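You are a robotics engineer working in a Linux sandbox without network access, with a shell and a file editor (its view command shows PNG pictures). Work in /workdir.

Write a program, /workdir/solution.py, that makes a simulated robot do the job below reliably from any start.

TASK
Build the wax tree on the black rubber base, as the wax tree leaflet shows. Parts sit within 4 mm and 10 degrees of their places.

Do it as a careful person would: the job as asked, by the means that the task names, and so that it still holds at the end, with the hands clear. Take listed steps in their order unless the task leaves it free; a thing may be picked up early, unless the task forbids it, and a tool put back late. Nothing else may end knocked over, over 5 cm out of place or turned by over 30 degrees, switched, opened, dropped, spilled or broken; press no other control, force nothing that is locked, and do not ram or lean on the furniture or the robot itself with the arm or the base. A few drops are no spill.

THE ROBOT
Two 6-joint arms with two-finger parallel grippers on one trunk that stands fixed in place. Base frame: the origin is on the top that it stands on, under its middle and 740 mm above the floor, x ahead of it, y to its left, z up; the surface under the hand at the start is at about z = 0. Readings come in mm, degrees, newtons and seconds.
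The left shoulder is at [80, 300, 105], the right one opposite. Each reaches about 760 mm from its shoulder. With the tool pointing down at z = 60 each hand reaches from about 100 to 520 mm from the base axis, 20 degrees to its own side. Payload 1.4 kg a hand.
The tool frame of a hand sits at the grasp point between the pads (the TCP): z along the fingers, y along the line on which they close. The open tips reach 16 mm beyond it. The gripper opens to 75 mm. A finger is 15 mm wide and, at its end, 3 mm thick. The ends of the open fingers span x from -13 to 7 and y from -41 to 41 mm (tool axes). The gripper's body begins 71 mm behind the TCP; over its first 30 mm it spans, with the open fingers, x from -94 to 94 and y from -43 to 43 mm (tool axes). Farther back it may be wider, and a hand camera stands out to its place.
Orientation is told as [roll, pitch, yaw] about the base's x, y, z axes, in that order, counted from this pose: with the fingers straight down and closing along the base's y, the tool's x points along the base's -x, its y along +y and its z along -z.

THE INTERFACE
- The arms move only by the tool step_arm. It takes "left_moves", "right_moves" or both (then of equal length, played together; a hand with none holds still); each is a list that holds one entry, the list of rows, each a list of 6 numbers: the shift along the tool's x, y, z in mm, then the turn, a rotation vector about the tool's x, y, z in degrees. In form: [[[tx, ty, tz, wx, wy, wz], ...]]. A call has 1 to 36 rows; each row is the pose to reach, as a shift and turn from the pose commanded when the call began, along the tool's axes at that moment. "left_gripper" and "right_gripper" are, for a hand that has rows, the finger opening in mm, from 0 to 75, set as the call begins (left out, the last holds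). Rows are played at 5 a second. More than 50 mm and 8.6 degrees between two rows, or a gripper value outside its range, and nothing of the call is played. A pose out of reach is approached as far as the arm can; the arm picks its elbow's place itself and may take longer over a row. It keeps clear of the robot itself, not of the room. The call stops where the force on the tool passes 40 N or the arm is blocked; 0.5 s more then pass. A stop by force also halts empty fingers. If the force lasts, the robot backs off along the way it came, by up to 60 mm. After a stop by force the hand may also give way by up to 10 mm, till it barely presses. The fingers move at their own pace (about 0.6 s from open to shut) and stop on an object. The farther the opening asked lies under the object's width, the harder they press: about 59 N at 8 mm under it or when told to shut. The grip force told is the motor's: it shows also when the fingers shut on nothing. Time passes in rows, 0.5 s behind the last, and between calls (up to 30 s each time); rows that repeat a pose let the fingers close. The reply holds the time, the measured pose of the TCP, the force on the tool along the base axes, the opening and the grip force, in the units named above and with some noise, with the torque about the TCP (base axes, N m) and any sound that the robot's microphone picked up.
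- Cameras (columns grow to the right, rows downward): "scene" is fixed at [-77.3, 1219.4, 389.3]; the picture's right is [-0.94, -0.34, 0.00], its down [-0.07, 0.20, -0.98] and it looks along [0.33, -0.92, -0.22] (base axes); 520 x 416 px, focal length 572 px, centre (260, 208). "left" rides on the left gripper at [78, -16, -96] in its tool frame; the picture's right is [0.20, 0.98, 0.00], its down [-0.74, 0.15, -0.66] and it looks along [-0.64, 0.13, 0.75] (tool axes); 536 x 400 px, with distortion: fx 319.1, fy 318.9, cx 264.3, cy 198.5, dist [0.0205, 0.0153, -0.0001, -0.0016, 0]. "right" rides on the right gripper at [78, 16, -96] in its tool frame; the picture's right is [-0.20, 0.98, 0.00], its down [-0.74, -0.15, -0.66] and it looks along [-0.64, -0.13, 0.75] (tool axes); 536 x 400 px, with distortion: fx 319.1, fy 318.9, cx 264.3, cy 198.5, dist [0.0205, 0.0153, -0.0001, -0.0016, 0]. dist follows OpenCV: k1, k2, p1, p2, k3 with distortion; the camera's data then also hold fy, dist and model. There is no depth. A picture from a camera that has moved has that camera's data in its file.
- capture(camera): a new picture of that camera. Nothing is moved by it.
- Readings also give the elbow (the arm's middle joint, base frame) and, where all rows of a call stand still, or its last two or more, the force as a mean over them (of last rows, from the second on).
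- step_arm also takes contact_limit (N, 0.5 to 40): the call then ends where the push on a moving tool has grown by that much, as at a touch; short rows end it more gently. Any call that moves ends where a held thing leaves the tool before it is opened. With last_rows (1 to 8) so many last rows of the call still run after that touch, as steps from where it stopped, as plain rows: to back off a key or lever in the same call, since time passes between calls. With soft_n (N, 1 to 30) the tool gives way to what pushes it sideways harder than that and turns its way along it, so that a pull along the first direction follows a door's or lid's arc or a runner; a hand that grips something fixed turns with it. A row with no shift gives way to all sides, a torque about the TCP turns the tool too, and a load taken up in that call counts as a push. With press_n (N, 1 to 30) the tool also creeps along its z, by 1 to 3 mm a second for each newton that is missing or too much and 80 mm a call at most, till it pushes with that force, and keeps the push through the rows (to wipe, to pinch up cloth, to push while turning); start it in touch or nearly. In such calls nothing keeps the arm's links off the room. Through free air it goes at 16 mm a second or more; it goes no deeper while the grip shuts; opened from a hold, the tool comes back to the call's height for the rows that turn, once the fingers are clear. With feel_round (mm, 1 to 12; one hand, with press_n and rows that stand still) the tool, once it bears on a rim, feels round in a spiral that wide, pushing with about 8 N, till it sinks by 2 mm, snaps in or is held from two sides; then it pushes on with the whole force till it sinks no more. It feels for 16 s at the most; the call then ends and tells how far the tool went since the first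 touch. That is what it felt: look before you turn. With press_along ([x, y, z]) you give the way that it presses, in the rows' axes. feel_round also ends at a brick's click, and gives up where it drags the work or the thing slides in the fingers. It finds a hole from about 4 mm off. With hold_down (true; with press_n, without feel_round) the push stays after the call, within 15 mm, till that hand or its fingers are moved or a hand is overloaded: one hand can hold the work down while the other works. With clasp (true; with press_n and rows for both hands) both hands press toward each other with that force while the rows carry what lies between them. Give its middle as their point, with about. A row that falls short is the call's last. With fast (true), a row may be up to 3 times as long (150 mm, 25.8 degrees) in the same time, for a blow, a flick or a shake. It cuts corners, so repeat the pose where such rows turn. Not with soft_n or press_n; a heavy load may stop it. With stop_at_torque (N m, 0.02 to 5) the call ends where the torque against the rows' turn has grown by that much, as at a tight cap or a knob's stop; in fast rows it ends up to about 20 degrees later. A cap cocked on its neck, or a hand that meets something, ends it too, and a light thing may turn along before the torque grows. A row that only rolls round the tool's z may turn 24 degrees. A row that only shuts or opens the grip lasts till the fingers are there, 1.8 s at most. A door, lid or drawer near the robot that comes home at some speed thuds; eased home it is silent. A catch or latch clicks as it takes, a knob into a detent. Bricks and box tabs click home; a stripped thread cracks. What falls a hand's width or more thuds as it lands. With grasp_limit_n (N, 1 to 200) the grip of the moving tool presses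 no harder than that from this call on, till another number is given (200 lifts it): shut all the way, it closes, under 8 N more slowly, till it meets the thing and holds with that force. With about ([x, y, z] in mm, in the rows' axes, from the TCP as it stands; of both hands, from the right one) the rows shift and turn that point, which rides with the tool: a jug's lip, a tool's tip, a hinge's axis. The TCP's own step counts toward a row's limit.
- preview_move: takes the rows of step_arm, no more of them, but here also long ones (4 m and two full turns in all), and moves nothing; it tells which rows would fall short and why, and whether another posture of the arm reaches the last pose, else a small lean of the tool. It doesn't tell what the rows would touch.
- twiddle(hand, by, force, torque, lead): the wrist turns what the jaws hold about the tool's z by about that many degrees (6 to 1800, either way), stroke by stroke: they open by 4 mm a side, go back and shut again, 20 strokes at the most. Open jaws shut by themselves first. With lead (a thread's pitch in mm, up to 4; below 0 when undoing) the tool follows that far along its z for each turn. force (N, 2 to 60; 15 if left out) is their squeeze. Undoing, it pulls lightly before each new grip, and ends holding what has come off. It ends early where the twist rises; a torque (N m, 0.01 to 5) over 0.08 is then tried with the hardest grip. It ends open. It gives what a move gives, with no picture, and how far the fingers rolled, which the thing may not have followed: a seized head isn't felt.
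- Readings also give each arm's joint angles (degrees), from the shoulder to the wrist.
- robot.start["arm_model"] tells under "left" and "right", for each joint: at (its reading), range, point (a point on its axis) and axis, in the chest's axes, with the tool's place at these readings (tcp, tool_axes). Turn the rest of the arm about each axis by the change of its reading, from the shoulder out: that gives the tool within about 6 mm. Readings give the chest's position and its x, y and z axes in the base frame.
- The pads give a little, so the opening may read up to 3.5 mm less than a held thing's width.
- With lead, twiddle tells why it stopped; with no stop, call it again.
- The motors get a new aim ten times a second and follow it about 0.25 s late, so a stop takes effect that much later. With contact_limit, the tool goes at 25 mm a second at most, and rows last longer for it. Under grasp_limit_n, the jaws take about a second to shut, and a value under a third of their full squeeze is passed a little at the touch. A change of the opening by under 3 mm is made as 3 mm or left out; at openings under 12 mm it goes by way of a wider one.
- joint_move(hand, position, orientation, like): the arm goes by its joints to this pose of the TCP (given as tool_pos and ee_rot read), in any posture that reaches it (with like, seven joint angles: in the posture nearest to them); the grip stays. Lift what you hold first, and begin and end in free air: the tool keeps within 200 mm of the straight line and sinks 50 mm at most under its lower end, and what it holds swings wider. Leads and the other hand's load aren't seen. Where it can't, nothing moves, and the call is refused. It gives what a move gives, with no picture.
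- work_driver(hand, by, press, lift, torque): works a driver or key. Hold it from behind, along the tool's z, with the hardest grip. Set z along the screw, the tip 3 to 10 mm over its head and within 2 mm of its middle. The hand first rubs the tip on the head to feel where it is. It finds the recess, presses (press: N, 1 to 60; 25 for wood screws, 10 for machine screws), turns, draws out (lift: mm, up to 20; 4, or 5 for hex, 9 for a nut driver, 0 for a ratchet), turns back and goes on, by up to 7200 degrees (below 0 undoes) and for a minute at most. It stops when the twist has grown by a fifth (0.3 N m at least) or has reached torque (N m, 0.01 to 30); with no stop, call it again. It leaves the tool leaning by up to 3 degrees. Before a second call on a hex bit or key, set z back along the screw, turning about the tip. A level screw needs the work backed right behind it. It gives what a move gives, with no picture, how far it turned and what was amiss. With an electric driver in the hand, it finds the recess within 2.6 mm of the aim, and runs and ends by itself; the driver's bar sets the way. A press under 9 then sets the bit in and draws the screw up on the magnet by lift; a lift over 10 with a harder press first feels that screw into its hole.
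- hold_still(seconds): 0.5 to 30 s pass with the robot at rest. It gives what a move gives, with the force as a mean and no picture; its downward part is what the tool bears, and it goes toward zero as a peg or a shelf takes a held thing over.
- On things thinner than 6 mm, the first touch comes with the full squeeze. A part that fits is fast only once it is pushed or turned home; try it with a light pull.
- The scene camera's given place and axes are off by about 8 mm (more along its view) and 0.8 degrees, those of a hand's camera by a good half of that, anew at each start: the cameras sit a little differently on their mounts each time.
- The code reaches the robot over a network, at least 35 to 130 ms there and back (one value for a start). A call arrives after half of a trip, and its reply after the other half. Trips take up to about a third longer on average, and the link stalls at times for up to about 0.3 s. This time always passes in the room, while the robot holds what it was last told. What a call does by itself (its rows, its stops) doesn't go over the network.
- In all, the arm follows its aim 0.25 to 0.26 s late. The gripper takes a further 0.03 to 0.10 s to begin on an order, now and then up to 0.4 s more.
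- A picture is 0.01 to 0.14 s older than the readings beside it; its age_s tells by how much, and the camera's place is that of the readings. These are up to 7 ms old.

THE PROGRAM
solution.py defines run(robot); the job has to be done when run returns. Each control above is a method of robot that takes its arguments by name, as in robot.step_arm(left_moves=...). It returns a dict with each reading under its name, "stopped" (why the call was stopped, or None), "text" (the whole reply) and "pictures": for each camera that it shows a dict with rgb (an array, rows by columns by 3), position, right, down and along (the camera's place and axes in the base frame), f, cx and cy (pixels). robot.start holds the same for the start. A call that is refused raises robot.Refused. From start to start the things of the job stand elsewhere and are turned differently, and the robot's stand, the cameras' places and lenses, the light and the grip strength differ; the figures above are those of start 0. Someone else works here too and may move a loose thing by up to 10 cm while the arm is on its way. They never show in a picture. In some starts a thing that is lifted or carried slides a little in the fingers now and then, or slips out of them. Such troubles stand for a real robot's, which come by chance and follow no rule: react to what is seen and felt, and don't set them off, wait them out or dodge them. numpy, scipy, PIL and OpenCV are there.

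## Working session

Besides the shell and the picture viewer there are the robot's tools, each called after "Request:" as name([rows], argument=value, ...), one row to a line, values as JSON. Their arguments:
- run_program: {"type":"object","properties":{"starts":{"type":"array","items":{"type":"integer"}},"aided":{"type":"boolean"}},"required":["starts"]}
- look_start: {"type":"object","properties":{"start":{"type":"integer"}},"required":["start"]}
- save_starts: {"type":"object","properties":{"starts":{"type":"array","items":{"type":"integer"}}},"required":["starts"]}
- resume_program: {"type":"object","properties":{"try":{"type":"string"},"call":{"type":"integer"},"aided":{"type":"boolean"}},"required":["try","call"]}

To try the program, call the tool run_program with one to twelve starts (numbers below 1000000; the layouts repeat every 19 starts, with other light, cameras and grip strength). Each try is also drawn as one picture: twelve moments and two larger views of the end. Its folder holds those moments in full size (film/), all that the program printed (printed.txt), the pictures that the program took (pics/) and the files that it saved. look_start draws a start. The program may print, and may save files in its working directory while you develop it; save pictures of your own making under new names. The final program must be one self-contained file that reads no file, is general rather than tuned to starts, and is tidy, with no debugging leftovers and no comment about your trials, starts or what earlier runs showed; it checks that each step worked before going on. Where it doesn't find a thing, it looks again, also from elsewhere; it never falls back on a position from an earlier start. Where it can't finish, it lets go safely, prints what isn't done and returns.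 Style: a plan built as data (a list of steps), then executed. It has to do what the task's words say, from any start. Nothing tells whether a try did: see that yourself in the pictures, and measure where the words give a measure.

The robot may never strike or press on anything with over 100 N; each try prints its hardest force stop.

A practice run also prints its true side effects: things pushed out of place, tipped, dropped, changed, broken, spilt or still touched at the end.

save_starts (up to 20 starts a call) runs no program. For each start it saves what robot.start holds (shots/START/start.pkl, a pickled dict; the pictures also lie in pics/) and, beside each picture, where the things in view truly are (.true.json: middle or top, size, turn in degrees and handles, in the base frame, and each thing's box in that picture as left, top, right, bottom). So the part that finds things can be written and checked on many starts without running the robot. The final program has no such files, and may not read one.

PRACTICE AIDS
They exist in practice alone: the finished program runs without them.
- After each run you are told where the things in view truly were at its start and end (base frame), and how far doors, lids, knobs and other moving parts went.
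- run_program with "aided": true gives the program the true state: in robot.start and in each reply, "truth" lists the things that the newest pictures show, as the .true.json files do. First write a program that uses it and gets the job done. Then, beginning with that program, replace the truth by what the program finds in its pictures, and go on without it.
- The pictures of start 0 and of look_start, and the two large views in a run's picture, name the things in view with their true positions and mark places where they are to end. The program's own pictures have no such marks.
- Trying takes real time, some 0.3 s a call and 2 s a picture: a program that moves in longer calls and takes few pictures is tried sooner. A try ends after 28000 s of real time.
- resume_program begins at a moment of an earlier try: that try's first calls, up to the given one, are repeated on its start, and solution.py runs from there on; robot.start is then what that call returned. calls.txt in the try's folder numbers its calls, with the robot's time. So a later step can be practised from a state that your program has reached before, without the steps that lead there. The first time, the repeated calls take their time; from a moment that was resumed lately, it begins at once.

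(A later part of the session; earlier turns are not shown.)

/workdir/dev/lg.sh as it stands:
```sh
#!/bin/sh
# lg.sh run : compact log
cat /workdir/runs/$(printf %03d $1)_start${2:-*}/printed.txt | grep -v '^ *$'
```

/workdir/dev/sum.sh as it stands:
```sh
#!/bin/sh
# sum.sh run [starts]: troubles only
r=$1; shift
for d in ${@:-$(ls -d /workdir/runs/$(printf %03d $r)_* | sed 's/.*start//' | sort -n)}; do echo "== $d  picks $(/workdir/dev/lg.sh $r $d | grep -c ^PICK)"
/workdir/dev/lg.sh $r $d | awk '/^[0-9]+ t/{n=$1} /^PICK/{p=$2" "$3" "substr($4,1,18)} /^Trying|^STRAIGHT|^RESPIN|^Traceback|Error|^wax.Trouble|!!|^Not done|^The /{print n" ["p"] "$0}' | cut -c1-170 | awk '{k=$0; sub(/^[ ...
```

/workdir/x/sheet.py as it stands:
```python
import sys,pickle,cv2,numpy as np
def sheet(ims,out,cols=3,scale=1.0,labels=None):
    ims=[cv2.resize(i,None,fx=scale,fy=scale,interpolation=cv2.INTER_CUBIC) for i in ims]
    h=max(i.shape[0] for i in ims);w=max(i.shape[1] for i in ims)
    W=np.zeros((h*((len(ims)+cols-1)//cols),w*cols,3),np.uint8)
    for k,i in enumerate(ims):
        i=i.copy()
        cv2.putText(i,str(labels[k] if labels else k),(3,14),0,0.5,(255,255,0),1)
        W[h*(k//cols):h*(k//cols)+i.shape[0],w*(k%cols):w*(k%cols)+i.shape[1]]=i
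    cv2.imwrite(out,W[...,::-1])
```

```bash
cd /workdir; cat src/h_*.py; cat dev/devsol.py dev/fresh.py dev/resume.py dev/util.py
```

```text
# ---------------------------------------------------------------- getting about

def posture(reach, height, yaw, tilt):
    return inverse(shift(reach * X) @ grasp_pose(height, yaw, tilt))


def view_postures():
    ahead = np.array([posture(*choice) for choice in grid(range(130, 560, 60), range(70, 330, 50), (-50, -25, 0, 25, 50),
                                                           range(-20, 71, 15))])
    ahead = ahead[leeway(ahead) > 4]
    swings = np.random.default_rng(0).uniform(0, 20, len(ahead))
    return np.vstack([ahead + np.outer(swings + first, SWING) for first in range(-120, 120, 20)])


TUCKED, ALOFT, VIEWS = posture(150, 180, 0, 14), posture(300, 340, 0, 55), view_postures()
MAST = np.array([(-0.25 * z, 0, z, 55) for z in range(20, 500, 60)])
COLUMNS = np.array([(x, y, z, 45) for x, y, _ in FEET.values() for z in (20, 60, 100)])
HAND_BALLS = np.array([(85, 0, -100, 30), (35, 0, -110, 30), (-45, 0, -130, 50), (-85, 0, -166, 45)]
                      + [(x, side * y, z, r) for side in (-1, 1)
                         for x, y, z, r in [(-5, 38, -2, 20), (-20, 35, -45, 40), (-60, 30, -75, 45)]])
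HAND_WIRE, FINGER_WIRES = HAND.wire(60), {side: shape.wire(25) for side, shape in FINGERS.items()}
TABLE = grid(range(0, 620, 40), range(-480, 740, 40), [20])


class Pilot(World):
    """Moves the arms clear of all things, and points their cameras."""

    LEAFLET_FOOT = 460  # till the leaflet is found, it is taken to stand right behind the parts and all across the table
    OTHER_JOB = (300, 450)  # tall things may stand this far ahead, and this far to the right of the base
    MOST_VIEWS = 45

    def __init__(self, robot):
        super().__init__(robot)
        self.dice = np.random.default_rng(0)

    @staticmethod
    def arm_balls(arm, joints=None):
        joints = arm.joints if joints is None else joints
        knots = carry(arm.foot.place(), forward(joints)[1])
        links = np.vstack([np.linspace(a, b, 6) for a, b in zip(knots, knots[1:])])
        return np.r_[np.c_[links, np.full(len(links), 50)], np.c_[carry(arm.poses(joints), HAND_BALLS[:, :3]), HAND_BALLS[:, 3]]]

    def obstacles(self, skipped=()):
        return np.vstack([MAST, COLUMNS] + [thing.balls() for thing in self.things if thing not in skipped])

    def load_balls(self, arm):
        balls = np.vstack([np.zeros((0, 4))] + [thing.balls() for thing in self.load(arm)])
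        return np.c_[carry(inv(arm.tool.place()), balls[:, :3]), balls[:, 3]]

    def clearance(self, arm, joints, opening, balls, load=True):
        """For each posture, the distance of hand, load and forearm from the nearest of some balls; 60 at the most."""
        local = carry(inv(arm.poses(joints)), balls[:, :3])
        near = (np.abs(local - [-8, 0, -75]) - balls[:, 3:] < [172, 130, 185]).all(-1)
        points, gaps = local[near], np.full(near.shape, np.inf)
        folded = np.c_[points[:, 0], np.abs(points[:, 1]) - opening / 2, points[:, 2]]
        from_fingers = np.maximum(FINGERS[1].distance(folded), norm(np.maximum(folded * [1, -1, 1] - [6.4, 0, 15], 0), axis=1))
        gaps[near] = np.min([from_fingers, HAND.distance(points)]
                            + [norm(points - ball[:3], axis=1) - ball[3] for ball in self.load_balls(arm) if load], axis=0)
        _, elbow, pitch, side = np.moveaxis(carry(arm.foot.place(), forward(joints)[1]), 1, 0)
        for knot in side, pitch, (elbow + 2 * pitch) / 3, (2 * elbow + pitch) / 3:
            gaps = np.minimum(gaps, norm(knot[:, None] - balls[:, :3], axis=-1) - 45)
        return np.minimum((gaps - balls[:, 3]).min(1), 60)

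    def corners(self, arm, joints, opening, load=True):
        fingers = [wire + side * opening / 2 * Y for side, wire in FINGER_WIRES.items()]
        balls = [ball[:3] + ball[3] * np.r_[np.eye(3), -np.eye(3)] for ball in self.load_balls(arm) if load]
        return carry(arm.poses(joints), np.vstack(fingers + balls + [HAND_WIRE]))

    def room(self, corners):
        """How far hands are from the leaflet, from where the next job may be, and from the robot's back."""
        x, y, z = np.moveaxis(corners, -1, 0)
        leaflet = (corners - self.LEAFLET_FOOT * X) @ SHEET[:3, 2]
        for found in self.loose('leaflet')[-1:]:
            leaflet = LEAFLET.distance(carry(inv(found.pose), corners.reshape(-1, 3))).reshape(x.shape)
        base = max([thing.pose[1, 3] for thing in self.loose('base')], default=FEET['left'][1])
        other_job = np.maximum(self.OTHER_JOB[0] - x, y - base + self.OTHER_JOB[1])
        return np.minimum(np.minimum(leaflet, other_job), x + 120).min(-1)

    def route(self, arm, goal, opening, balls):
        """The postures through which the way to a goal is short and clear, and many postures along that way."""
        ends = np.array([arm.joints, goal])
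        stops = list(ends)
        for joints in *ends, ends.mean(0):
            stops += [joints + share * (toward - joints) * (1 - SWING) for toward in (ALOFT, TUCKED) for share in (0.2, 0.5, 1)]
            stops += [raised(joints, 40), raised(joints, 100), joints + 20 * SWING, joints - 20 * SWING, joints - 15 * SHOULDER]
        stops = np.array(stops)
        counts = 2 + (norm((stops[:, None] - stops) * [1, 1, 1, 0.7, 0.5, 0.3], axis=-1) / 2).astype(int)

        def margins(way):
            corners = self.corners(arm, way, opening)
            return np.c_[self.clearance(arm, way, opening, balls), corners[..., 2].min(1) - Ground.CLUTTER - 6,
                         self.room(corners), 4 * leeway(way)]

        def risk(way):
            left = margins(way)
            return np.inf if (left < least).any() else (np.maximum(28 - left[:, :3], 0) ** 2).sum() / 15

        costs, ways, least = counts + 5.0, {}, np.minimum(margins(ends).min(0), 12) - 4
        while True:
            before, legs, last = dijkstra(costs, indices=0, return_predecessors=True)[1], [], 1
            if before[last] < 0:
                raise Trouble(f'the {arm.side} arm has no free way')
            while last:
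                legs.insert(0, (before[last], last))
                last = before[last]
            if all(leg in ways for leg in legs):
                return [stops[last] for _, last in legs], np.vstack([ways[leg] for leg in legs])
            for leg in set(legs) - set(ways):
                ways[leg] = np.linspace(*stops[list(leg)], counts[leg])
                costs[leg] += risk(ways[leg])

    def drive(self, arm, goal, opening=None):
        """Takes an arm to a posture, round the things and the other arm."""
        balls = np.r_[self.obstacles(self.load(arm)), self.arm_balls(self.other(arm))]
        for joints in self.route(arm, goal, max(arm.opening, opening or 0), balls)[0]:
            arm.glide(joints, opening)

    def travel(self, arm, goal, opening=None):
        """Takes an arm to a posture; the other arm folds up and swings aside first if it is in the way."""
        other, width = self.other(arm), max(arm.opening, opening or 0)
        way = np.vstack([self.route(arm, goal, width, self.obstacles(self.load(arm)))[1], raised(goal, -50)])

        def gap(joints):
            return self.clearance(arm, way, width, self.arm_balls(other, joints)).min()

        if gap(other.joints) < 50:
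            self.drive(other, max(TUCKED + np.outer([0, 30, 60, 90], SWING) * np.sign(other.stand[1, 3]), key=gap))
        self.drive(arm, goal, opening)

    @staticmethod
    def in_sight(arm, views, points, radius):
        """For each posture and point: whether a ball there is in plain view past the open fingers, and the way to it."""
        cameras, lens = arm.poses(views) @ arm.camera.pose, arm.lens
        back = inv(arm.camera.pose)
        hand = [Solid('black', shape, back @ shift(side * 37.5 * Y)) for side, shape in FINGERS.items()]
        free = cv2.distanceTransform(np.pad(1 - lens.paint(hand + [Solid('black', PALM, back)]), 1), cv2.DIST_L2, 3)
        seen = carry(inv(cameras).astype(np.float32), points.astype(np.float32))
        pixels = seen[..., :2] / np.maximum(seen[..., 2:], 1) * lens.focal + lens.centre + 1
        column, row = np.moveaxis(np.clip(pixels, 0, lens.size + 1).astype(int), -1, 0)
        return free[row, column] * seen[..., 2] > radius * lens.focal[0], points - cameras[:, None, :3, 3]

    def coverage(self, arm, views, things):
        """How well, from 0 to 1, each posture shows each spot of the table, and each of some things from a new side."""
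        plain, ways = self.in_sight(arm, views, np.vstack([TABLE] + [thing.middle() for thing in things]), 22)
        far = norm(ways, axis=-1)
        shares = plain * np.clip((420 - far) / 130, 0, 1) * np.clip(-2.5 * ways[..., 2] / far - 0.8, 0, 1)
        for i, thing in enumerate(things, len(TABLE)):
            for before in thing.misses + thing.sights * (not thing.checked) if self.oriented(arm) else self.bearings:
                shares[:, i] *= ways[:, i] @ before < (Thing.APART - 0.02) * far[:, i]
        return shares

    def best_view(self, arm, views, merits, balls):
        """The posture of the highest merit that is well clear of all things and has a way to it, and that merit."""
        for batch in np.array_split(np.argsort(-merits)[:1500], 15):
            corners = self.corners(arm, views[batch], 75)
            clear = (self.clearance(arm, views[batch], 75, balls) > 40) & (self.room(corners) > 25)
            for i in batch[clear & (corners[..., 2].min(1) > 85) & (merits[batch] > 0)][:1]:
                with suppress(Trouble):
                    self.route(arm, views[i], 75, balls)
                    return merits[i], views[i]
        return 0, None

    def survey(self, found):
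        """Looks over the table till `found()` holds and no thing is in doubt; first where things were lost or are known to be."""
        fresh = np.ones(len(TABLE))
        for _ in range(self.MOST_VIEWS):
            doubtful = [thing for thing in self.things if (thing.misses or not thing.checked) and len(thing.misses) < 3
                        and not isinstance(thing.parent, Tool) and not any(below.misses for below in thing.stack()[1:])]
            if found() and not any(thing.proven for thing in doubtful) and all(map(self.oriented, self.arms)):
                break
            landmarks = [thing for thing in self.things if thing.proven and not thing.kind.foot]
            anchors = self.losses or [thing.middle() for thing in self.things if thing.proven] or [self.arms[0].tool.place()[:3, 3]]
            away = norm((TABLE[:, None] - anchors)[..., :2], axis=-1).min(1)
            weights = np.r_[fresh / (1 + (away / 130) ** 4) * (not found()), [3 + 12 * thing.proven for thing in doubtful]]
            options = []
            for arm in self.arms if self.loose('base') else self.arms[:1]:
                stride = norm((VIEWS - arm.joints) * [1, 1, 1, 0.5, 0.5, 0.3], axis=1)
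                some = (stride > 12) & (self.dice.random(len(VIEWS)) < 0.33)
                if self.oriented(arm):
                    merits = self.coverage(arm, VIEWS[some], doubtful) @ weights * (0.3 if arm.held else 1)
                else:
                    merits = self.coverage(arm, VIEWS[some], landmarks)[:, len(TABLE):].sum(1) * 30
                balls = np.r_[self.obstacles(self.load(arm)), self.arm_balls(self.other(arm), TUCKED)]
                options.append((*self.best_view(arm, VIEWS[some], merits / (1 + (stride[some] / 70) ** 2), balls), arm))
            merit, view, arm = max(options, key=lambda option: option[0])
            if not merit:
                break
            self.travel(arm, view, None if arm.held else 75)
            covered = self.coverage(arm, arm.joints[None], doubtful)[0] * self.oriented(arm)
            verdicts, eye = self.look(arm, explore=True), arm.camera.place()[:3, 3]
            fresh *= 1 - 0.8 * covered[:len(TABLE)]
            for thing in itertools.compress(doubtful, covered[len(TABLE):] > 0.5):
                if thing.parent:  # it may be hidden by the rest of the tree
                    thing.note(thing.misses or thing.sights, eye)
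                elif thing not in verdicts:
                    self.judge(thing, False, eye)
        for thing in [thing for thing in self.things if not thing.proven]:
            self.forget(thing)
        if found():
            self.losses.clear()

    def watch(self, arm, point, goal):
        """Brings the other camera to where it sees a point from the side while an arm works there; gives its arm or none."""
        other = self.other(arm)
        views = np.vstack([other.joints, VIEWS])
        plain, ways = (a[:, 0] for a in self.in_sight(other, views, point[None], 42))
        far, sight = norm(ways, axis=1), unit(point - (arm.poses(goal) @ arm.camera.pose)[:3, 3])
        merits = plain * norm(np.cross(unit(ways), sight), axis=1) ** 2 / np.maximum(far, 220)
        solids = [solid._replace(pose=arm.poses(goal) @ inv(arm.tool.place()) @ solid.pose) for solid in arm.solids()]
        solids += [Solid('', thing.kind.shape, thing.place()) for thing in self.things if thing is not arm.held]
        for spot in point, point + 12 * Z:
            hidden = np.zeros(plain.sum(), bool)
            for _, shape, pose in solids:
                hidden |= np.isfinite(shape.hit(carry(inv(pose), spot), -unit(ways[plain]) @ pose[:3, :3]))
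            merits[plain] *= 1 - 0.5 * hidden
        merits /= 1 + norm(views - other.joints, axis=1) ** 0.5 / 25
        balls = np.r_[self.obstacles(), self.arm_balls(arm), self.arm_balls(arm, goal)]
        merit, view = self.best_view(other, views, merits, balls)
        if merit and norm(view - other.joints) > 0:
            self.drive(other, view, 75)
        return [other] if merit else []
import sys; sys.path.insert(0,'/workdir/dev')
from util import *
import traceback
def go(W,first,last=8):
    for count in range(first,last+1):
        if not W.do(W.plan[:count]): break
    W.persist(W.withdraw,4)
    print('Not done',[s.title for s in W.plan if not W.holds(s)])
def run(robot):
    R=Rec(robot);instrument(R)
    try:
        if robot.start['time_s']>0: exec(open('/workdir/dev/resume.py').read(),dict(globals(),R=R))
        else: exec(open('/workdir/dev/fresh.py').read(),dict(globals(),R=R))
    except Exception: traceback.print_exc(file=sys.stdout)
    print('\n'*60+' '*3000)
wax.run(R)
W,_=load('/workdir/runs/022_start10/ck_1125.pkl',R)
for st in PLAN[6:7]*2:
    for t,seat in sorted(W.sitting(st).items(),key=lambda p:heading(p[1].pose[:3,3])):
        tr=W.transfers(t,t.place(),[seat._replace(play=-1)],t.kind.grips[:1])[0]
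        print('COST',tr.cost)
        if tr.cost<150:
            W.persist(lambda:W.straighten(*tr[1:]) or True,1) or W.recover()
        tree(W)
import sys,pickle,time,re
sys.path.insert(0,'/workdir/x');sys.path.insert(0,'/workdir/dev')
import wax
from wax import *
from sheet import sheet
np.set_printoptions(precision=2,suppress=True,linewidth=200)
def overlay(W,arm,pic,sc=2,gamma=.8):
    im=cv2.resize((255*(pic.rgb.clip(0,255)/255)**gamma).astype(np.uint8),None,fx=sc,fy=sc,interpolation=cv2.INTER_CUBIC)
    hands,things=W.solids(arm)
    for t,s in list(things.items())+[(None,h) for h in hands]:
        P,N=pic.contour(s,W.hiding(arm,t) if t else [])
        c=(255,128,0) if t is None else (255,0,255) if t.misses else (0,255,255) if t.proven else (255,255,255)
        for u in((pic.pixels(carry(s.pose,P))+.5)*sc).astype(int): im[u[1],u[0]]=c;im[u[1],u[0]-1]=c
    return im[::-1,::-1].copy()
def desc(t):
    T=t.place();return f"{t.name}({T[0,3]:.1f},{T[1,3]:.1f},{T[2,3]:.1f} y{heading(T[:3,0]):.0f} l{lean(T):.1f} e{len(t.sights)} m{len(t.misses)})"
class Rec:
    """robot proxy that counts calls and logs replies"""
    def __init__(s,robot):
        s._r=robot;s.start=robot.start;s.Refused=robot.Refused;s.n=0;s.last=robot.start;s.log=[];s.t0=time.time();s.truth=None;s.where={}
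    def __getattr__(s,name):
        if name.startswith('_'): raise AttributeError(name)
        def f(**k):
            s.n+=1;r=getattr(s._r,name)(**k)
            if name!='capture': s.last=r
            else: s.truth=r.get('truth')
            ex={a:b for a,b in r.items() if not a.startswith(('left','right','chest','truth','pictures','text','time_s')) and b}
            if ex: print('   !!',s.n,name,ex)
            tx=[l for l in r['text'].splitlines() if not l.startswith(('left_','right_','chest','time_s','truth'))]
            key=re.sub(r'[-0-9.]','',str(tx)[:150])
            if tx and name=='step_arm' and (key not in s.where or 'short' in key): print('   !!',s.n,str(tx)[:400]);s.where[key]=1
            for t in r.get('truth') or []:
                if 'base' in t['name'] or 'board' in t['name']:
                    p=np.array(t['centre']);q=s.where.get(t['name'],p)
                    if norm(p-q)>1.9: print('   !! moved',s.n,t['name'],q,p)
                    s.where[t['name']]=p
            return r
        return f
    def __getstate__(s): return {'n':s.n}
def snap(W,arm,tag):
    cv2.imwrite(f'o_{W.robot.n:04d}_{arm.side[0]}_{tag}.jpg',overlay(W,arm,W.lastpic)[...,::-1],[1,92])
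_cap=World.capture
def cap(s,arm):
    World.lastpic=_cap(s,arm);return World.lastpic
World.capture=cap
def save(W,extra=None):
    pickle.dump((W,extra),open(f'ck_{W.robot.n}.pkl','wb'));print('CHECKPOINT',W.robot.n)
class _Any(tuple):
    def __new__(c,*a): return tuple.__new__(c,a)
class _U(pickle.Unpickler):
    def find_class(s,m,n): return _Any if n=='Step' else super().find_class(m,n)
def unpickle(path):
    W,extra=_U(open(path,'rb')).load();W.plan=wax.PLAN;W.__dict__.setdefault('touch_ups',Counter());W.__dict__.pop('trunk',0);return W,extra
def load(path,R):
    W,extra=unpickle(path);R.n=W.robot.n;W.robot=R
    for a in W.arms: a.robot=R
    return W,extra
def tree(W):
    o=[]
    for st in PLAN:
        sit=sorted(W.sitting(st).items(),key=lambda p:heading(p[1].pose[:3,3]))
        if sit: o.append(st.part[:2]+' '+' '.join((lambda f:f"{f.twist:+.0f}/{f.tilt:.0f}"+(f"(b{f.beside:.1f} h{f.height:.1f})" if max(f.beside,abs(f.height))>1.5 else ''))(seat.offset(t))+'?'*len(t.misses) for t,seat in sit))
    print('TREE',' | '.join(o))
def instrument(R,every=True):
    ol=World.look;oln=World.learn;ot=World.track;notes=[]
    def learn(s,rates,fit,floor):
        o=oln(s,rates,fit,floor);notes.append(f'{fit.share:.2f}/{fit.count}/{o[1]:.0f}');return o
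    def track(s,p,arm,t,*a):
        M,H=t.seen_from(arm.camera);sg=np.sqrt(np.linalg.eigvalsh((H@s.belief.spread@H.T)[:2,:2])[-1])
        n=len(notes);r=ot(s,p,arm,t,*a)
        if len(notes)>n and t.kind.foot and sg>5: notes[-1]+=f'~{sg:.0f}'
        if len(notes)>n: notes[-1]=t.name[:2]+('*' if t.parent and not isinstance(t.parent,Thing) else '')+notes[-1]
        elif r is False: notes.append(t.name[:2]+'MISS')
        return r
    def look(s,arm,explore=False,steady=()):
        notes.clear();before=list(s.things);seen=ol(s,arm,explore,steady)
        o=f"{R.n} t{R.last['time_s']} look {arm.side[0]} "+' '.join(notes)
        new=[desc(t) for t in s.things if t not in before];lost=[desc(t) for t in before if t not in s.things]
        if new:o+=f' NEW {new}'
        if lost:o+=f' LOST {lost}'
        print(o)
        f=getattr(World,'focus',None)
        if f and f[0] in s.things:
            t,seat=f;M,H=t.seen_from(seat.parent);print('      in seat',six_of(inv(seat.place())@t.place()),'sd',np.sqrt(np.diag(H@s.belief.spread@H.T))[:3],'on',six_of(seat.parent.place()) if seat.parent else '')
        if every: snap(s,arm,'')
        back=inv(arm.camera.place())
        pickle.dump(dict(n=R.n,truth=R.truth,side=arm.side,cam=arm.camera.place(),tools=[(back@a.tool.place(),a.opening) for a in s.arms],things=[(t.name,back@t.place(),seen.get(t),len(t.misses)) for t in s.things]),open('looks.pkl','ab'))
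        return seen
    World.look=look;World.learn=learn;World.track=track
    on=Arm.nudge;og=Arm.glide;ogr=Arm.grip;op=Arm.play;om=Arm.mend;osk=Arm.sink;opr=Arm.press;oput=Fitter.put
    def nudge(a,c):
        q=a.joints;tag[0]='nudge';on(a,c);print('      nudge',c,'got',a.joints-q)
    def glide(a,g,*b,**k):
        tag[0]='glide'
        try: og(a,g,*b,**k)
        finally: print('      glide',a.side,g.round(),'err',a.joints-g,a.tool.place()[:3,3].round(),'F',a.force)
    def mend(a,g,r):
        print('      error',r@(g-a.joints));return om(a,g,r)
    def grip(a,*b,**k):
        tag[0]='grip';ogr(a,*b,**k);print('      grip',b,a.opening,R.last[a.side+'_gripper_force'])
    def sink(a,p,d):
        q=a.joints;tag[0]='sink';osk(a,p,d);print(f'      SINK {d:.1f}',a.joints-q,'F',a.force)
    def press(a,g,p,f):
        q=a.joints;tag[0]='press';opr(a,g,p,f);print('      PRESS',f,g-q,'got',a.joints-q,'F',R.log[-2]['F'])
    def play(a,rows,*b,**k):
        e=dict(n=R.n,side=a.side,tag=tag[0],q0=a.joints,aim0=a.aim,rows=np.vstack(rows),held=a.held and a.held.name)
        op(a,rows,*b,**k);e.update(q1=a.joints,F=a.force);R.log.append(e);pickle.dump(e,open('moves.pkl','ab'))
    def put(s,arm,seat,*b):
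        World.focus=(arm.held,seat)
        try: return oput(s,arm,seat,*b)
        finally: World.focus=None
    opick=Fitter.approach;oadv=Builder.advance
    def pick(s,arm,t,g,w,*a):
        print('PICK',R.n,arm.side,desc(t),'width',w,'tilt %.0f'%((180-lean(g))*-np.sign(g[2,0])));opick(s,arm,t,g,w,*a)
    def advance(s,step):
        save(s);tree(s)
        return oadv(s,step)
    ost=Fitter.straighten
    def straighten(s,arm,t,g,w,seat):
        print('STRAIGHTEN',R.n,t.name,np.array(seat.offset(t)))
        World.focus=(t,seat)
        try: ost(s,arm,t,g,w,seat)
        finally: World.focus=None;print('STRAIGHTENED',R.n,t.name,np.array(seat.offset(t)))
    Fitter.straighten=straighten
    ors=World.respin
    def respin(s,p,t,*a):
        q=t.pose;r=ors(s,p,t,*a)
        if r: print('RESPIN',R.n,t.name,six_of(inv(q)@t.pose)[3:])
        return r
    World.respin=respin
    opk=Fitter.pick
    def pk(s,arm,t,g,w): opk(s,arm,t,g,w);print('in hand',six_of(t.pose@g))
    Fitter.pick=pk
    och=Builder.choose
    def choose(s,*a):
        t=time.time();r=och(s,*a);print('choose cost %.0f'%r.cost,'relay' if r.seat and not r.seat.parent else '','%.1f s'%(time.time()-t));return r
    Builder.choose=choose
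    Fitter.approach=pick;Builder.advance=advance
    tag=[''];Arm.nudge=nudge;Arm.glide=glide;Arm.grip=grip;Arm.play=play;Arm.mend=mend;Arm.sink=sink;Arm.press=press;Fitter.put=put
def records(path):
    f=open(path,'rb')
    while True:
        try: yield pickle.load(f)
        except EOFError: return
```

```bash
cd /workdir/dev; sh sum.sh 23 | grep -v 'joints allow' | cut -c1-250 | head -30; sh lg.sh 23 10 | grep -E '^(COST|TREE|Trying|STRAIGHT|PICK)' | cut -c1-250; cat tt.py judge.py
```

```text
== 10  picks 9
 [] STRAIGHTEN 1125 drop [  0.27   0.01   4.96 -13.45]
1149 [1125 right drop(441.2,-46.5,1] STRAIGHTENED 1149 drop [ 0.67 -0.6   5.71 -8.11]
1149 [1125 right drop(441.2,-46.5,1] STRAIGHTEN 1149 drop [ 1.05 -0.08  2.44  7.09]
1168 [1149 left drop(455.3,-12.5,1] STRAIGHTENED 1168 drop [ 0.5  -0.28  5.64  0.  ]
1168 [1149 left drop(455.3,-12.5,1] STRAIGHTEN 1168 drop [  0.58  -0.12   7.96 -11.79]
1195 [1168 left drop(429.4,11.9,13] STRAIGHTENED 1195 drop [ 0.79 -0.08  1.17  5.05]
1195 [1168 left drop(429.4,11.9,13] STRAIGHTEN 1195 drop [  0.37  -0.24   0.56 -12.82]
1222 [1195 right drop(398.3,-6.5,13] STRAIGHTENED 1222 drop [ 0.4  -0.11  6.14 -1.13]
1222 [1195 right drop(398.3,-6.5,13] STRAIGHTEN 1222 drop [ 0.17 -0.37  0.12  3.8 ]
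1241 [1222 left drop(404.7,-42.8,1] STRAIGHTENED 1241 drop [ 0.25 -0.49  2.31 -0.78]
1241 [1222 left drop(404.7,-42.8,1] STRAIGHTEN 1241 drop [ 0.31 -0.3   0.26  0.74]
1259 [1241 right drop(442.1,-45.8,1] STRAIGHTENED 1259 drop [ 0.29 -0.1   1.96 -1.06]
1259 [1241 right drop(442.1,-45.8,1] STRAIGHTEN 1259 drop [0.44 0.19 6.8  5.88]
1259 [1259 left drop(456.5,-12.7,1] STRAIGHTENED 1262 drop [0.44 0.19 6.8  5.88]
1259 [1259 left drop(456.5,-12.7,1] Trying again: the left arm fell short.
1264 [1259 left drop(456.5,-12.7,1] STRAIGHTEN 1264 drop [ 0.03 -0.57  0.56  0.28]
1281 [1264 right drop(398.4,-6.8,13] STRAIGHTENED 1281 drop [ 0.23 -0.42  0.95  0.19]
1281 [1264 right drop(398.4,-6.8,13] STRAIGHTEN 1281 drop [ 0.21 -0.29  0.6  -1.18]
1304 [1281 left drop(405.9,-42.4,1] STRAIGHTENED 1304 drop [ 0.23 -0.64  0.35 -0.19]
TREE bu +0/0 | wh -2/0 | ri +0/6 +4/6 -1/7 +1/5 -3/1 | wh -1/0 | cr +3/0 -5/7 -4/8 +4/0 +4/0 | wh -1/0 | dr -0/1 +11/7 +22/8 +2/0 -0/0
COST 27.267737320052525
STRAIGHTEN 1125 drop [  0.27   0.01   4.96 -13.45]
PICK 1125 right drop(441.2,-46.5,133.0 y16 l4.9 e18 m0) width 6 tilt 40
STRAIGHTENED 1149 drop [ 0.67 -0.6   5.71 -8.11]
TREE bu -0/0 | wh +1/0 | ri +1/0 +1/2 -1/7 -0/0 -3/1 | wh +4/0 | cr +4/0 -4/6 -4/8 +1/7 +3/8 | wh +3/0 | dr -8/6 +7/2 -12/8 -8/8 +4/1
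COST 74.80900830219093
STRAIGHTEN 1149 drop [ 1.05 -0.08  2.44  7.09]
PICK 1149 left drop(455.3,-12.5,133.0 y109 l2.1 e19 m0) width 6 tilt 40
STRAIGHTENED 1168 drop [ 0.5  -0.28  5.64  0.  ]
TREE bu -0/0 | wh +1/0 | ri +1/0 +1/2 -1/7 -0/0 -3/1 | wh +4/0 | cr +4/0 -5/7 -4/8 +4/7 +4/1 | wh +3/0 | dr -9/2 +0/6 -12/8 -13/1 +4/0
COST 49.19546189724305
STRAIGHTEN 1168 drop [  0.58  -0.12   7.96 -11.79]
PICK 1168 left drop(429.4,11.9,133.3 y162 l8.1 e17 m0) width 6 tilt 40
STRAIGHTENED 1195 drop [ 0.79 -0.08  1.17  5.05]
TREE bu +0/0 | wh -1/0 | ri +3/1 +1/3 -1/7 -0/0 -3/1 | wh +0/0 | cr +4/0 -5/7 -4/8 +5/2 +4/0 | wh +0/0 | dr +0/1 +1/0 +5/1 -13/1 +4/0
COST 30.362448321576544
STRAIGHTEN 1195 drop [  0.37  -0.24   0.56 -12.82]
PICK 1195 right drop(398.3,-6.5,132.9 y53 l0.5 e19 m0) width 6 tilt 30
STRAIGHTENED 1222 drop [ 0.4  -0.11  6.14 -1.13]
TREE bu +0/0 | wh -2/0 | ri +2/1 +1/3 -1/7 +2/5 -3/1 | wh +1/0 | cr +3/0 -5/7 -4/8 +5/0 +4/7 | wh -0/0 | dr +1/0 -3/4 +3/0 -1/6 +4/0
COST 31.006286223843116
STRAIGHTEN 1222 drop [ 0.17 -0.37  0.12  3.8 ]
PICK 1222 left drop(404.7,-42.8,132.7 y-39 l0.0 e21 m0) width 6 tilt 40
STRAIGHTENED 1241 drop [ 0.25 -0.49  2.31 -0.78]
TREE bu -0/0 | wh -3/0 | ri +0/6 +2/4 -1/7 +1/5 -3/1 | wh -1/0 | cr +4/0 -5/7 -4/8 +5/0 +4/8 | wh -1/1 | dr +1/0 +6/7 +20/8 -0/6 -1/2
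COST 37.719431600784674
STRAIGHTEN 1241 drop [ 0.31 -0.3   0.26  0.74]
PICK 1241 right drop(442.1,-45.8,132.2 y31 l0.9 e19 m0) width 6 tilt 35
STRAIGHTENED 1259 drop [ 0.29 -0.1   1.96 -1.06]
TREE bu -0/0 | wh -2/0 | ri +0/6 +2/4 -1/7 +1/5 -3/1 | wh -1/0 | cr +3/0 -5/7 -4/8 +5/0 +4/7 | wh -1/0 | dr -1/2 +6/7 +21/8 +0/1 -1/1
COST 82.14233925532183
STRAIGHTEN 1259 drop [0.44 0.19 6.8  5.88]
PICK 1259 left drop(456.5,-12.7,132.9 y108 l7.1 e19 m0) width 6 tilt 40
STRAIGHTENED 1262 drop [0.44 0.19 6.8  5.88]
Trying again: the left arm fell short.
TREE bu -0/0 | wh -2/0 | ri +0/6 +2/4 -1/7 +1/5 -3/1 | wh -1/0 | cr +3/0 -5/7 -4/8 +5/0 +4/7 | wh -1/0 | dr -1/1 +10/7 +21/8 +0/1 -1/1
COST inf
TREE bu -0/0 | wh -2/0 | ri +0/6 +2/4 -1/7 +1/5 -3/1 | wh -1/0 | cr +3/0 -5/7 -4/8 +5/0 +4/7 | wh -1/0 | dr -1/1 +10/7 +21/8 +0/1 -1/1
COST 36.58220275439571
STRAIGHTEN 1264 drop [ 0.03 -0.57  0.56  0.28]
PICK 1264 right drop(398.4,-6.8,132.6 y67 l0.4 e19 m0) width 6 tilt 35
STRAIGHTENED 1281 drop [ 0.23 -0.42  0.95  0.19]
TREE bu +0/0 | wh -2/0 | ri +0/6 +2/4 -1/7 +1/5 -3/1 | wh -1/0 | cr +3/0 -5/7 -4/8 +4/0 +5/1 | wh -1/0 | dr -0/2 +10/7 +22/9 +0/1 -1/1
COST 40.86393895759569
STRAIGHTEN 1281 drop [ 0.21 -0.29  0.6  -1.18]
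PICK 1281 left drop(405.9,-42.4,132.9 y-43 l0.4 e22 m0) width 6 tilt 40
STRAIGHTENED 1304 drop [ 0.23 -0.64  0.35 -0.19]
TREE bu +0/0 | wh -2/0 | ri +0/6 +4/6 -1/7 +1/5 -3/1 | wh -1/0 | cr +3/0 -5/7 -4/8 +4/0 +4/0 | wh -1/0 | dr -0/1 +11/7 +22/8 +2/0 -0/0
# tt.py run start from to: log interleaved with the true tree
from util import *
import subprocess,glob
r,s,a,b=sys.argv[1:5];a=int(a);b=int(b)
d=f'/workdir/runs/{int(r):03d}_start{s}';tr={};c=None
for l in records(d+'/looks.pkl'):
    T=l['truth'] or []
    for t in T:
        if 'rubber' in t['name']: c=np.array(t['centre'][:2])
    if c is None or not a<=l['n']<=b: continue
    T=[t for t in T if t['name'].startswith('wax') and norm(np.array(t['centre'])[:2]-c)<50]
    W=sorted([t for t in T if 'wheel' in t['name'] or 'star' in t['name']],key=lambda t:t['centre'][2])
    o=' '.join(f"W({t['centre'][0]-c[0]:.0f},{t['centre'][1]-c[1]:.0f},{t['centre'][2]:.0f}){wrap(t['yaw'],72):.0f}/{t['tilt']}" for t in W)
    for nm in 'drop','cres','ring':
        P=sorted([t for t in T if nm in t['name']],key=lambda t:heading(np.array(t['centre'][:2])-c))
        if P:
            w=min(W,key=lambda w:abs(w['centre'][2]-8-P[0]['centre'][2]),default={'yaw':0})
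            o+=f' {nm[:2]} '+' '.join(f"{wrap(t['yaw']-w['yaw'],36):.0f}/{t['tilt']}" for t in P)
    tr[l['n']]=o
on=False
for line in subprocess.run(['sh','lg.sh',r,s],capture_output=True,text=True).stdout.splitlines():
    m=re.match(r'(\d+) t',line)
    if m:
        n=int(m[1]);on=a<=n<=b
        if on: print(n,line.split()[3],'TRUE',tr.get(n,''))
    elif on and not line.startswith(('TREE','CHECK','      error')): print(re.sub(r' +',' ',re.sub(r' sd .*','',line))[:150])
# judge.py run [starts]: the true tree at the last sight of each part
from util import *
import glob
def judge(d,verbose=True):
    st={};b=None;pats=[]
    for l in records(d+'/looks.pkl'):
        T=l['truth'] or []
        for t in T:
            if 'rubber' in t['name']: b=np.array(t['centre'][:2])
        if b is None: continue
        for t in T:
            c=np.array(t['centre'])
            if not t['name'].startswith('wax') or norm(c[:2]-b)>40: continue
            nm=t['name'].split()[1][:2].replace('ru','wh').replace('sp','bu');z=c[2]
            zs={'bu':[28],'wh':[66,112,158],'ri':[60],'cr':[102],'dr':[151],'st':[199]}[nm]
            if min(abs(z-np.array(zs)))>3: continue
            t=dict(t,n=l['n'],h=heading(c[:2]-b),nm=nm)
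            if nm in('ri','cr','dr'):
                pats=[p for p in pats if p['nm']!=nm or abs(wrap(p['h']-t['h']))>30]+[t]
            else: st[nm+(str(int(round((z-20)/46))) if nm=='wh' else '')]=t
    if 'wh1' not in st: print(d,'no tree');return
    ref=st['wh1']['yaw'];o=[]
    for k in 'wh2','wh3','st':
        if k in st: o.append(f"{k} {wrap(st[k]['yaw']-ref,36):+.0f}/{st[k]['tilt']}")
    for nm,w in ('ri','wh1'),('cr','wh2'),('dr','wh3'):
        if w not in st: continue
        o.append(nm+' '+' '.join(f"{wrap(p['yaw']-st[w]['yaw'],36):+.0f}/{p['tilt']}" for p in sorted(pats,key=lambda p:p['h']) if p['nm']==nm))
    print(d.split('/')[-1],' | '.join(o))
if __name__=='__main__':
    for d in sorted(sum([glob.glob(f'/workdir/runs/{int(sys.argv[1]):03d}_start{s}') for s in sys.argv[2:] or ['*']],[])): judge(d)
```

```bash
cd /workdir/dev; export OMP_NUM_THREADS=1; python3 judge.py 19; python3 judge.py 20; python3 judge.py 21; ls ../v | head -50; python3 tt.py 23 10 1222 1241 | cut -c1-170
```

```text
/workdir/runs/020_start10 no tree
020_start11 wh2 -2/0 | wh3 -1/0 | ri +4/7 +4/8 -5/8 -5/7 -2/0 | cr -1/0 +0/0 +2/8 +2/0 +5/0 | dr +0/7
020_start12 wh2 -5/0 | wh3 -6/0 | ri -9/0 +12/0 +1/8 +14/8 +17/8 | cr -4/8 +7/7 +8/8 -8/0 +13/8 | dr +4/8
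020_start13 wh2 +0/0 | wh3 +1/0 | ri -5/7 +0/7 -4/7 +4/8 -5/8 | cr +0/0 +1/8 +3/7 -3/1 +1/7 | dr -4/8 -1/7 +2/5
020_start14 wh2 -2/0 | wh3 -2/0 | ri -2/8 +4/8 +3/0 +4/8 -5/8 | cr +1/0 +3/1 +1/0 +1/0 +0/0 | dr -1/7
/workdir/runs/020_start9 no tree
021_start10 wh2 -1/0 | wh3 -10/0 | ri -2/7 +1/7 +3/8 -4/8 -1/0 | cr +3/8 +3/0 -5/8 -4/8 +4/8 | dr -5/7
021_start12 wh2 -1/0 | wh3 -2/0 | ri -2/1 -1/1 +0/2 -5/7 -4/8 | cr -4/8 +2/7 +2/8 +4/8 +2/7 | dr -4/8
021_start15 wh2 +0/0 | wh3 +0/0 | ri +5/8 -4/8 +0/0 +5/8 -4/8 | cr +3/0 +2/0 +3/0 +1/0 +2/0 | dr +1/7 +2/8
021_start16 wh2 -3/0 | wh3 -7/0 | ri +4/8 +3/0 +0/0 -4/8 +3/0 | cr -4/8 -4/8 -1/0 +4/8 -1/0 | dr +5/8 +3/7
021_start17 wh2 -1/0 | wh3 +0/0 | ri -1/0 +1/0 +3/0 +0/0 -4/8 | cr +3/8 -1/8 +0/0 +1/0 +0/8 | dr +2/0 +5/8 +0/0
021_start9 wh2 -1/0 | ri -2/0 +5/0 -2/0 +5/8 +3/0 | cr -2/0 -2/0 +0/0 +1/7
a.png
b.png
1222 r TRUE W(-2,-2,66)32/0 W(3,1,112)31/0 W(3,1,158)31/0 dr 3/0 1/0 -3/7 -1/6 cr 4/8 3/0 -4/8 -4/8 5/0 ri 5/8 -4/8 5/7
 in seat [ 0.25 -0.32 -0.11 -6.04 -1.08 -1.19]
STRAIGHTENED 1222 drop [ 0.4 -0.11 6.14 -1.13]
COST 31.006286223843116
STRAIGHTEN 1222 drop [ 0.17 -0.37 0.12 3.8 ]
PICK 1222 left drop(404.7,-42.8,132.7 y-39 l0.0 e21 m0) width 6 tilt 40
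 glide right [ 0. -28. 110. 84. 0. 0.] err [-0.6 0.29 -0.55 0.09 0.21 -0.39] [ 203. -307. 189.] F [-0.3 0.8 0. ]
 glide left [-45. 25. 57. 61. 5. -6.] err [ 0.07 0.36 -1.05 0.25 -0.06 -0.24] [400. -41. 230.] F [ 1.4 -0.5 0.8]
1225 l TRUE W(-2,-2,66)32/0 W(3,1,112)31/0 W(3,1,158)31/0 dr 3/0 1/0 -3/7 -1/6 cr 4/8 3/0 -4/8 -4/8 5/0 ri 5/8 -4/8 5/7
 in seat [ 0.12 -0.12 -0.37 0.12 -0.02 3.82]
 glide left [-45. 22. 69. 52. 5. -6.] err [ 0.09 0.37 -0.15 0.01 -0.24 -0.2 ] [400. -40. 194.] F [ 1.7 -1.2 -0.5]
1227 l TRUE W(-2,-2,66)32/0 W(3,1,112)31/0 W(3,1,158)31/0 dr 3/0 1/0 -1/6 cr 4/8 3/0 -4/8 -4/8 5/0 ri 0/8 5/8 -4/8 5/7
 in seat [ 0.12 -0.13 -0.38 0.11 -0.03 3.82]
 glide left [-45. 20. 77. 45. 5. -6.] err [-0.04 0.04 0.23 -0.25 -0.11 -0.28] [400. -39. 166.] F [ 0.8 -0.7 -0.2]
1229 l TRUE W(-2,-2,66)32/0 W(3,1,112)31/0 W(3,1,158)31/0 dr 1/0 -1/6 cr 4/8 3/0 -4/8 -4/8 5/0 ri -4/8 0/8 5/8 -4/8 5/7
 in seat [ 0.12 -0.12 -0.38 0.11 -0.03 3.82]
1230 l TRUE W(-2,-2,66)32/0 W(3,1,112)31/0 W(3,1,158)31/0 dr 1/0 -1/6 cr 4/8 3/0 -4/8 -4/8 5/0 ri -4/8 0/8 5/8 -4/8 5/7
 in seat [ 0.13 -0.12 -0.38 0.11 -0.02 3.83]
 nudge [ 0. 0. 0. 0.11 -0.47 3.61] got [ 0.03 0.07 -0.09 0.18 -0.57 3.99]
1232 l TRUE W(-2,-2,66)32/0 W(3,1,112)31/0 W(3,1,158)31/0 dr 1/0 -1/6 cr 4/8 3/0 -4/8 -4/8 5/0 ri -4/8 0/8 5/8 -4/8 5/7
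 in seat [ 0.13 -0.11 -0.38 0.11 -0.02 3.82]
 nudge [ 0. 0. 0. 0. 0. -0.19] got [-0.01 -0.01 0.03 -0.05 -0.02 -0.25]
1234 l TRUE W(-2,-2,66)32/0 W(3,1,112)31/0 W(3,1,158)31/0 dr 1/0 -1/6 cr 4/8 3/0 -4/8 -4/8 5/0 ri -4/8 0/8 5/8 -4/8 5/7
 in seat [ 0.13 -0.11 -0.38 0.1 -0.02 3.82]
 grip (10,) 9.7 0.1
 grip (6,) 5.8 2.7
 grip (10,) 9.7 0.1
 grip (18,) 17.6 0.0
1239 l TRUE W(-2,-2,66)32/0 W(3,1,112)31/0 W(3,2,158)31/0 dr 4/0 1/0 cr 5/7 3/0 -4/8 -4/8 4/0 ri -4/8 -4/7 5/8 -4/8 5/8
 in seat [-0.04 0.41 -0.52 0.66 -1.47 0.45]
 glide left [-45. 23. 62. 58. 4. -3.] err [ 0.05 -0.18 0.25 -0.3 -0.1 0.08] [400. -39. 216.] F [-2.1 2.7 -1.6]
1241 l TRUE W(-2,-2,66)32/0 W(3,1,112)31/0 W(3,2,158)31/0 dr 0/0 4/0 13/8 1/0 cr 5/7 3/0 -4/8 -4/8 4/0 ri 5/8 -4/8 5/8
 in seat [ 0.03 0.25 -0.49 0.86 -2.14 -0.77]
STRAIGHTENED 1241 drop [ 0.25 -0.49 2.31 -0.78]
COST 37.719431600784674
STRAIGHTEN 1241 drop [ 0.31 -0.3 0.26 0.74]
PICK 1241 right drop(442.1,-45.8,132.2 y31 l0.9 e19 m0) width 6 tilt 35
 glide left [-45. 14. 66. 58. 3. -2.] err [ 0.27 -0.89 0.72 -0.56 -0.17 0.02] [376. -15. 258.] F [ 1.4 -1.1 1.6]
 glide left [ 0. -28. 110. 84. 0. 0.] err [ 0.4 -0.27 0. 0.13 -0.02 0.69] [213. 297. 190.] F [ 0.6 0.4 -0.9]
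 glide right [34. 21. 59. 63. 1. 4.] err [ 0.06 0.07 -0.22 -0.04 0.13 0.33] [437. -48. 228.] F [-1.8 -1.7 -0.9]Traceback (most recent call last):
  File "/workdir/dev/judge.py", line 30, in <module>
    for d in sorted(sum([glob.glob(f'/workdir/runs/{int(sys.argv[1]):03d}_start{s}') for s in sys.argv[2:] or ['*']],[])): judge(d)
                                                                                                                           ~~~~~^^^
  File "/workdir/dev/judge.py", line 7, in judge
    T=l['truth'] or []
      ~^^^^^^^^^
KeyError: 'truth'
```

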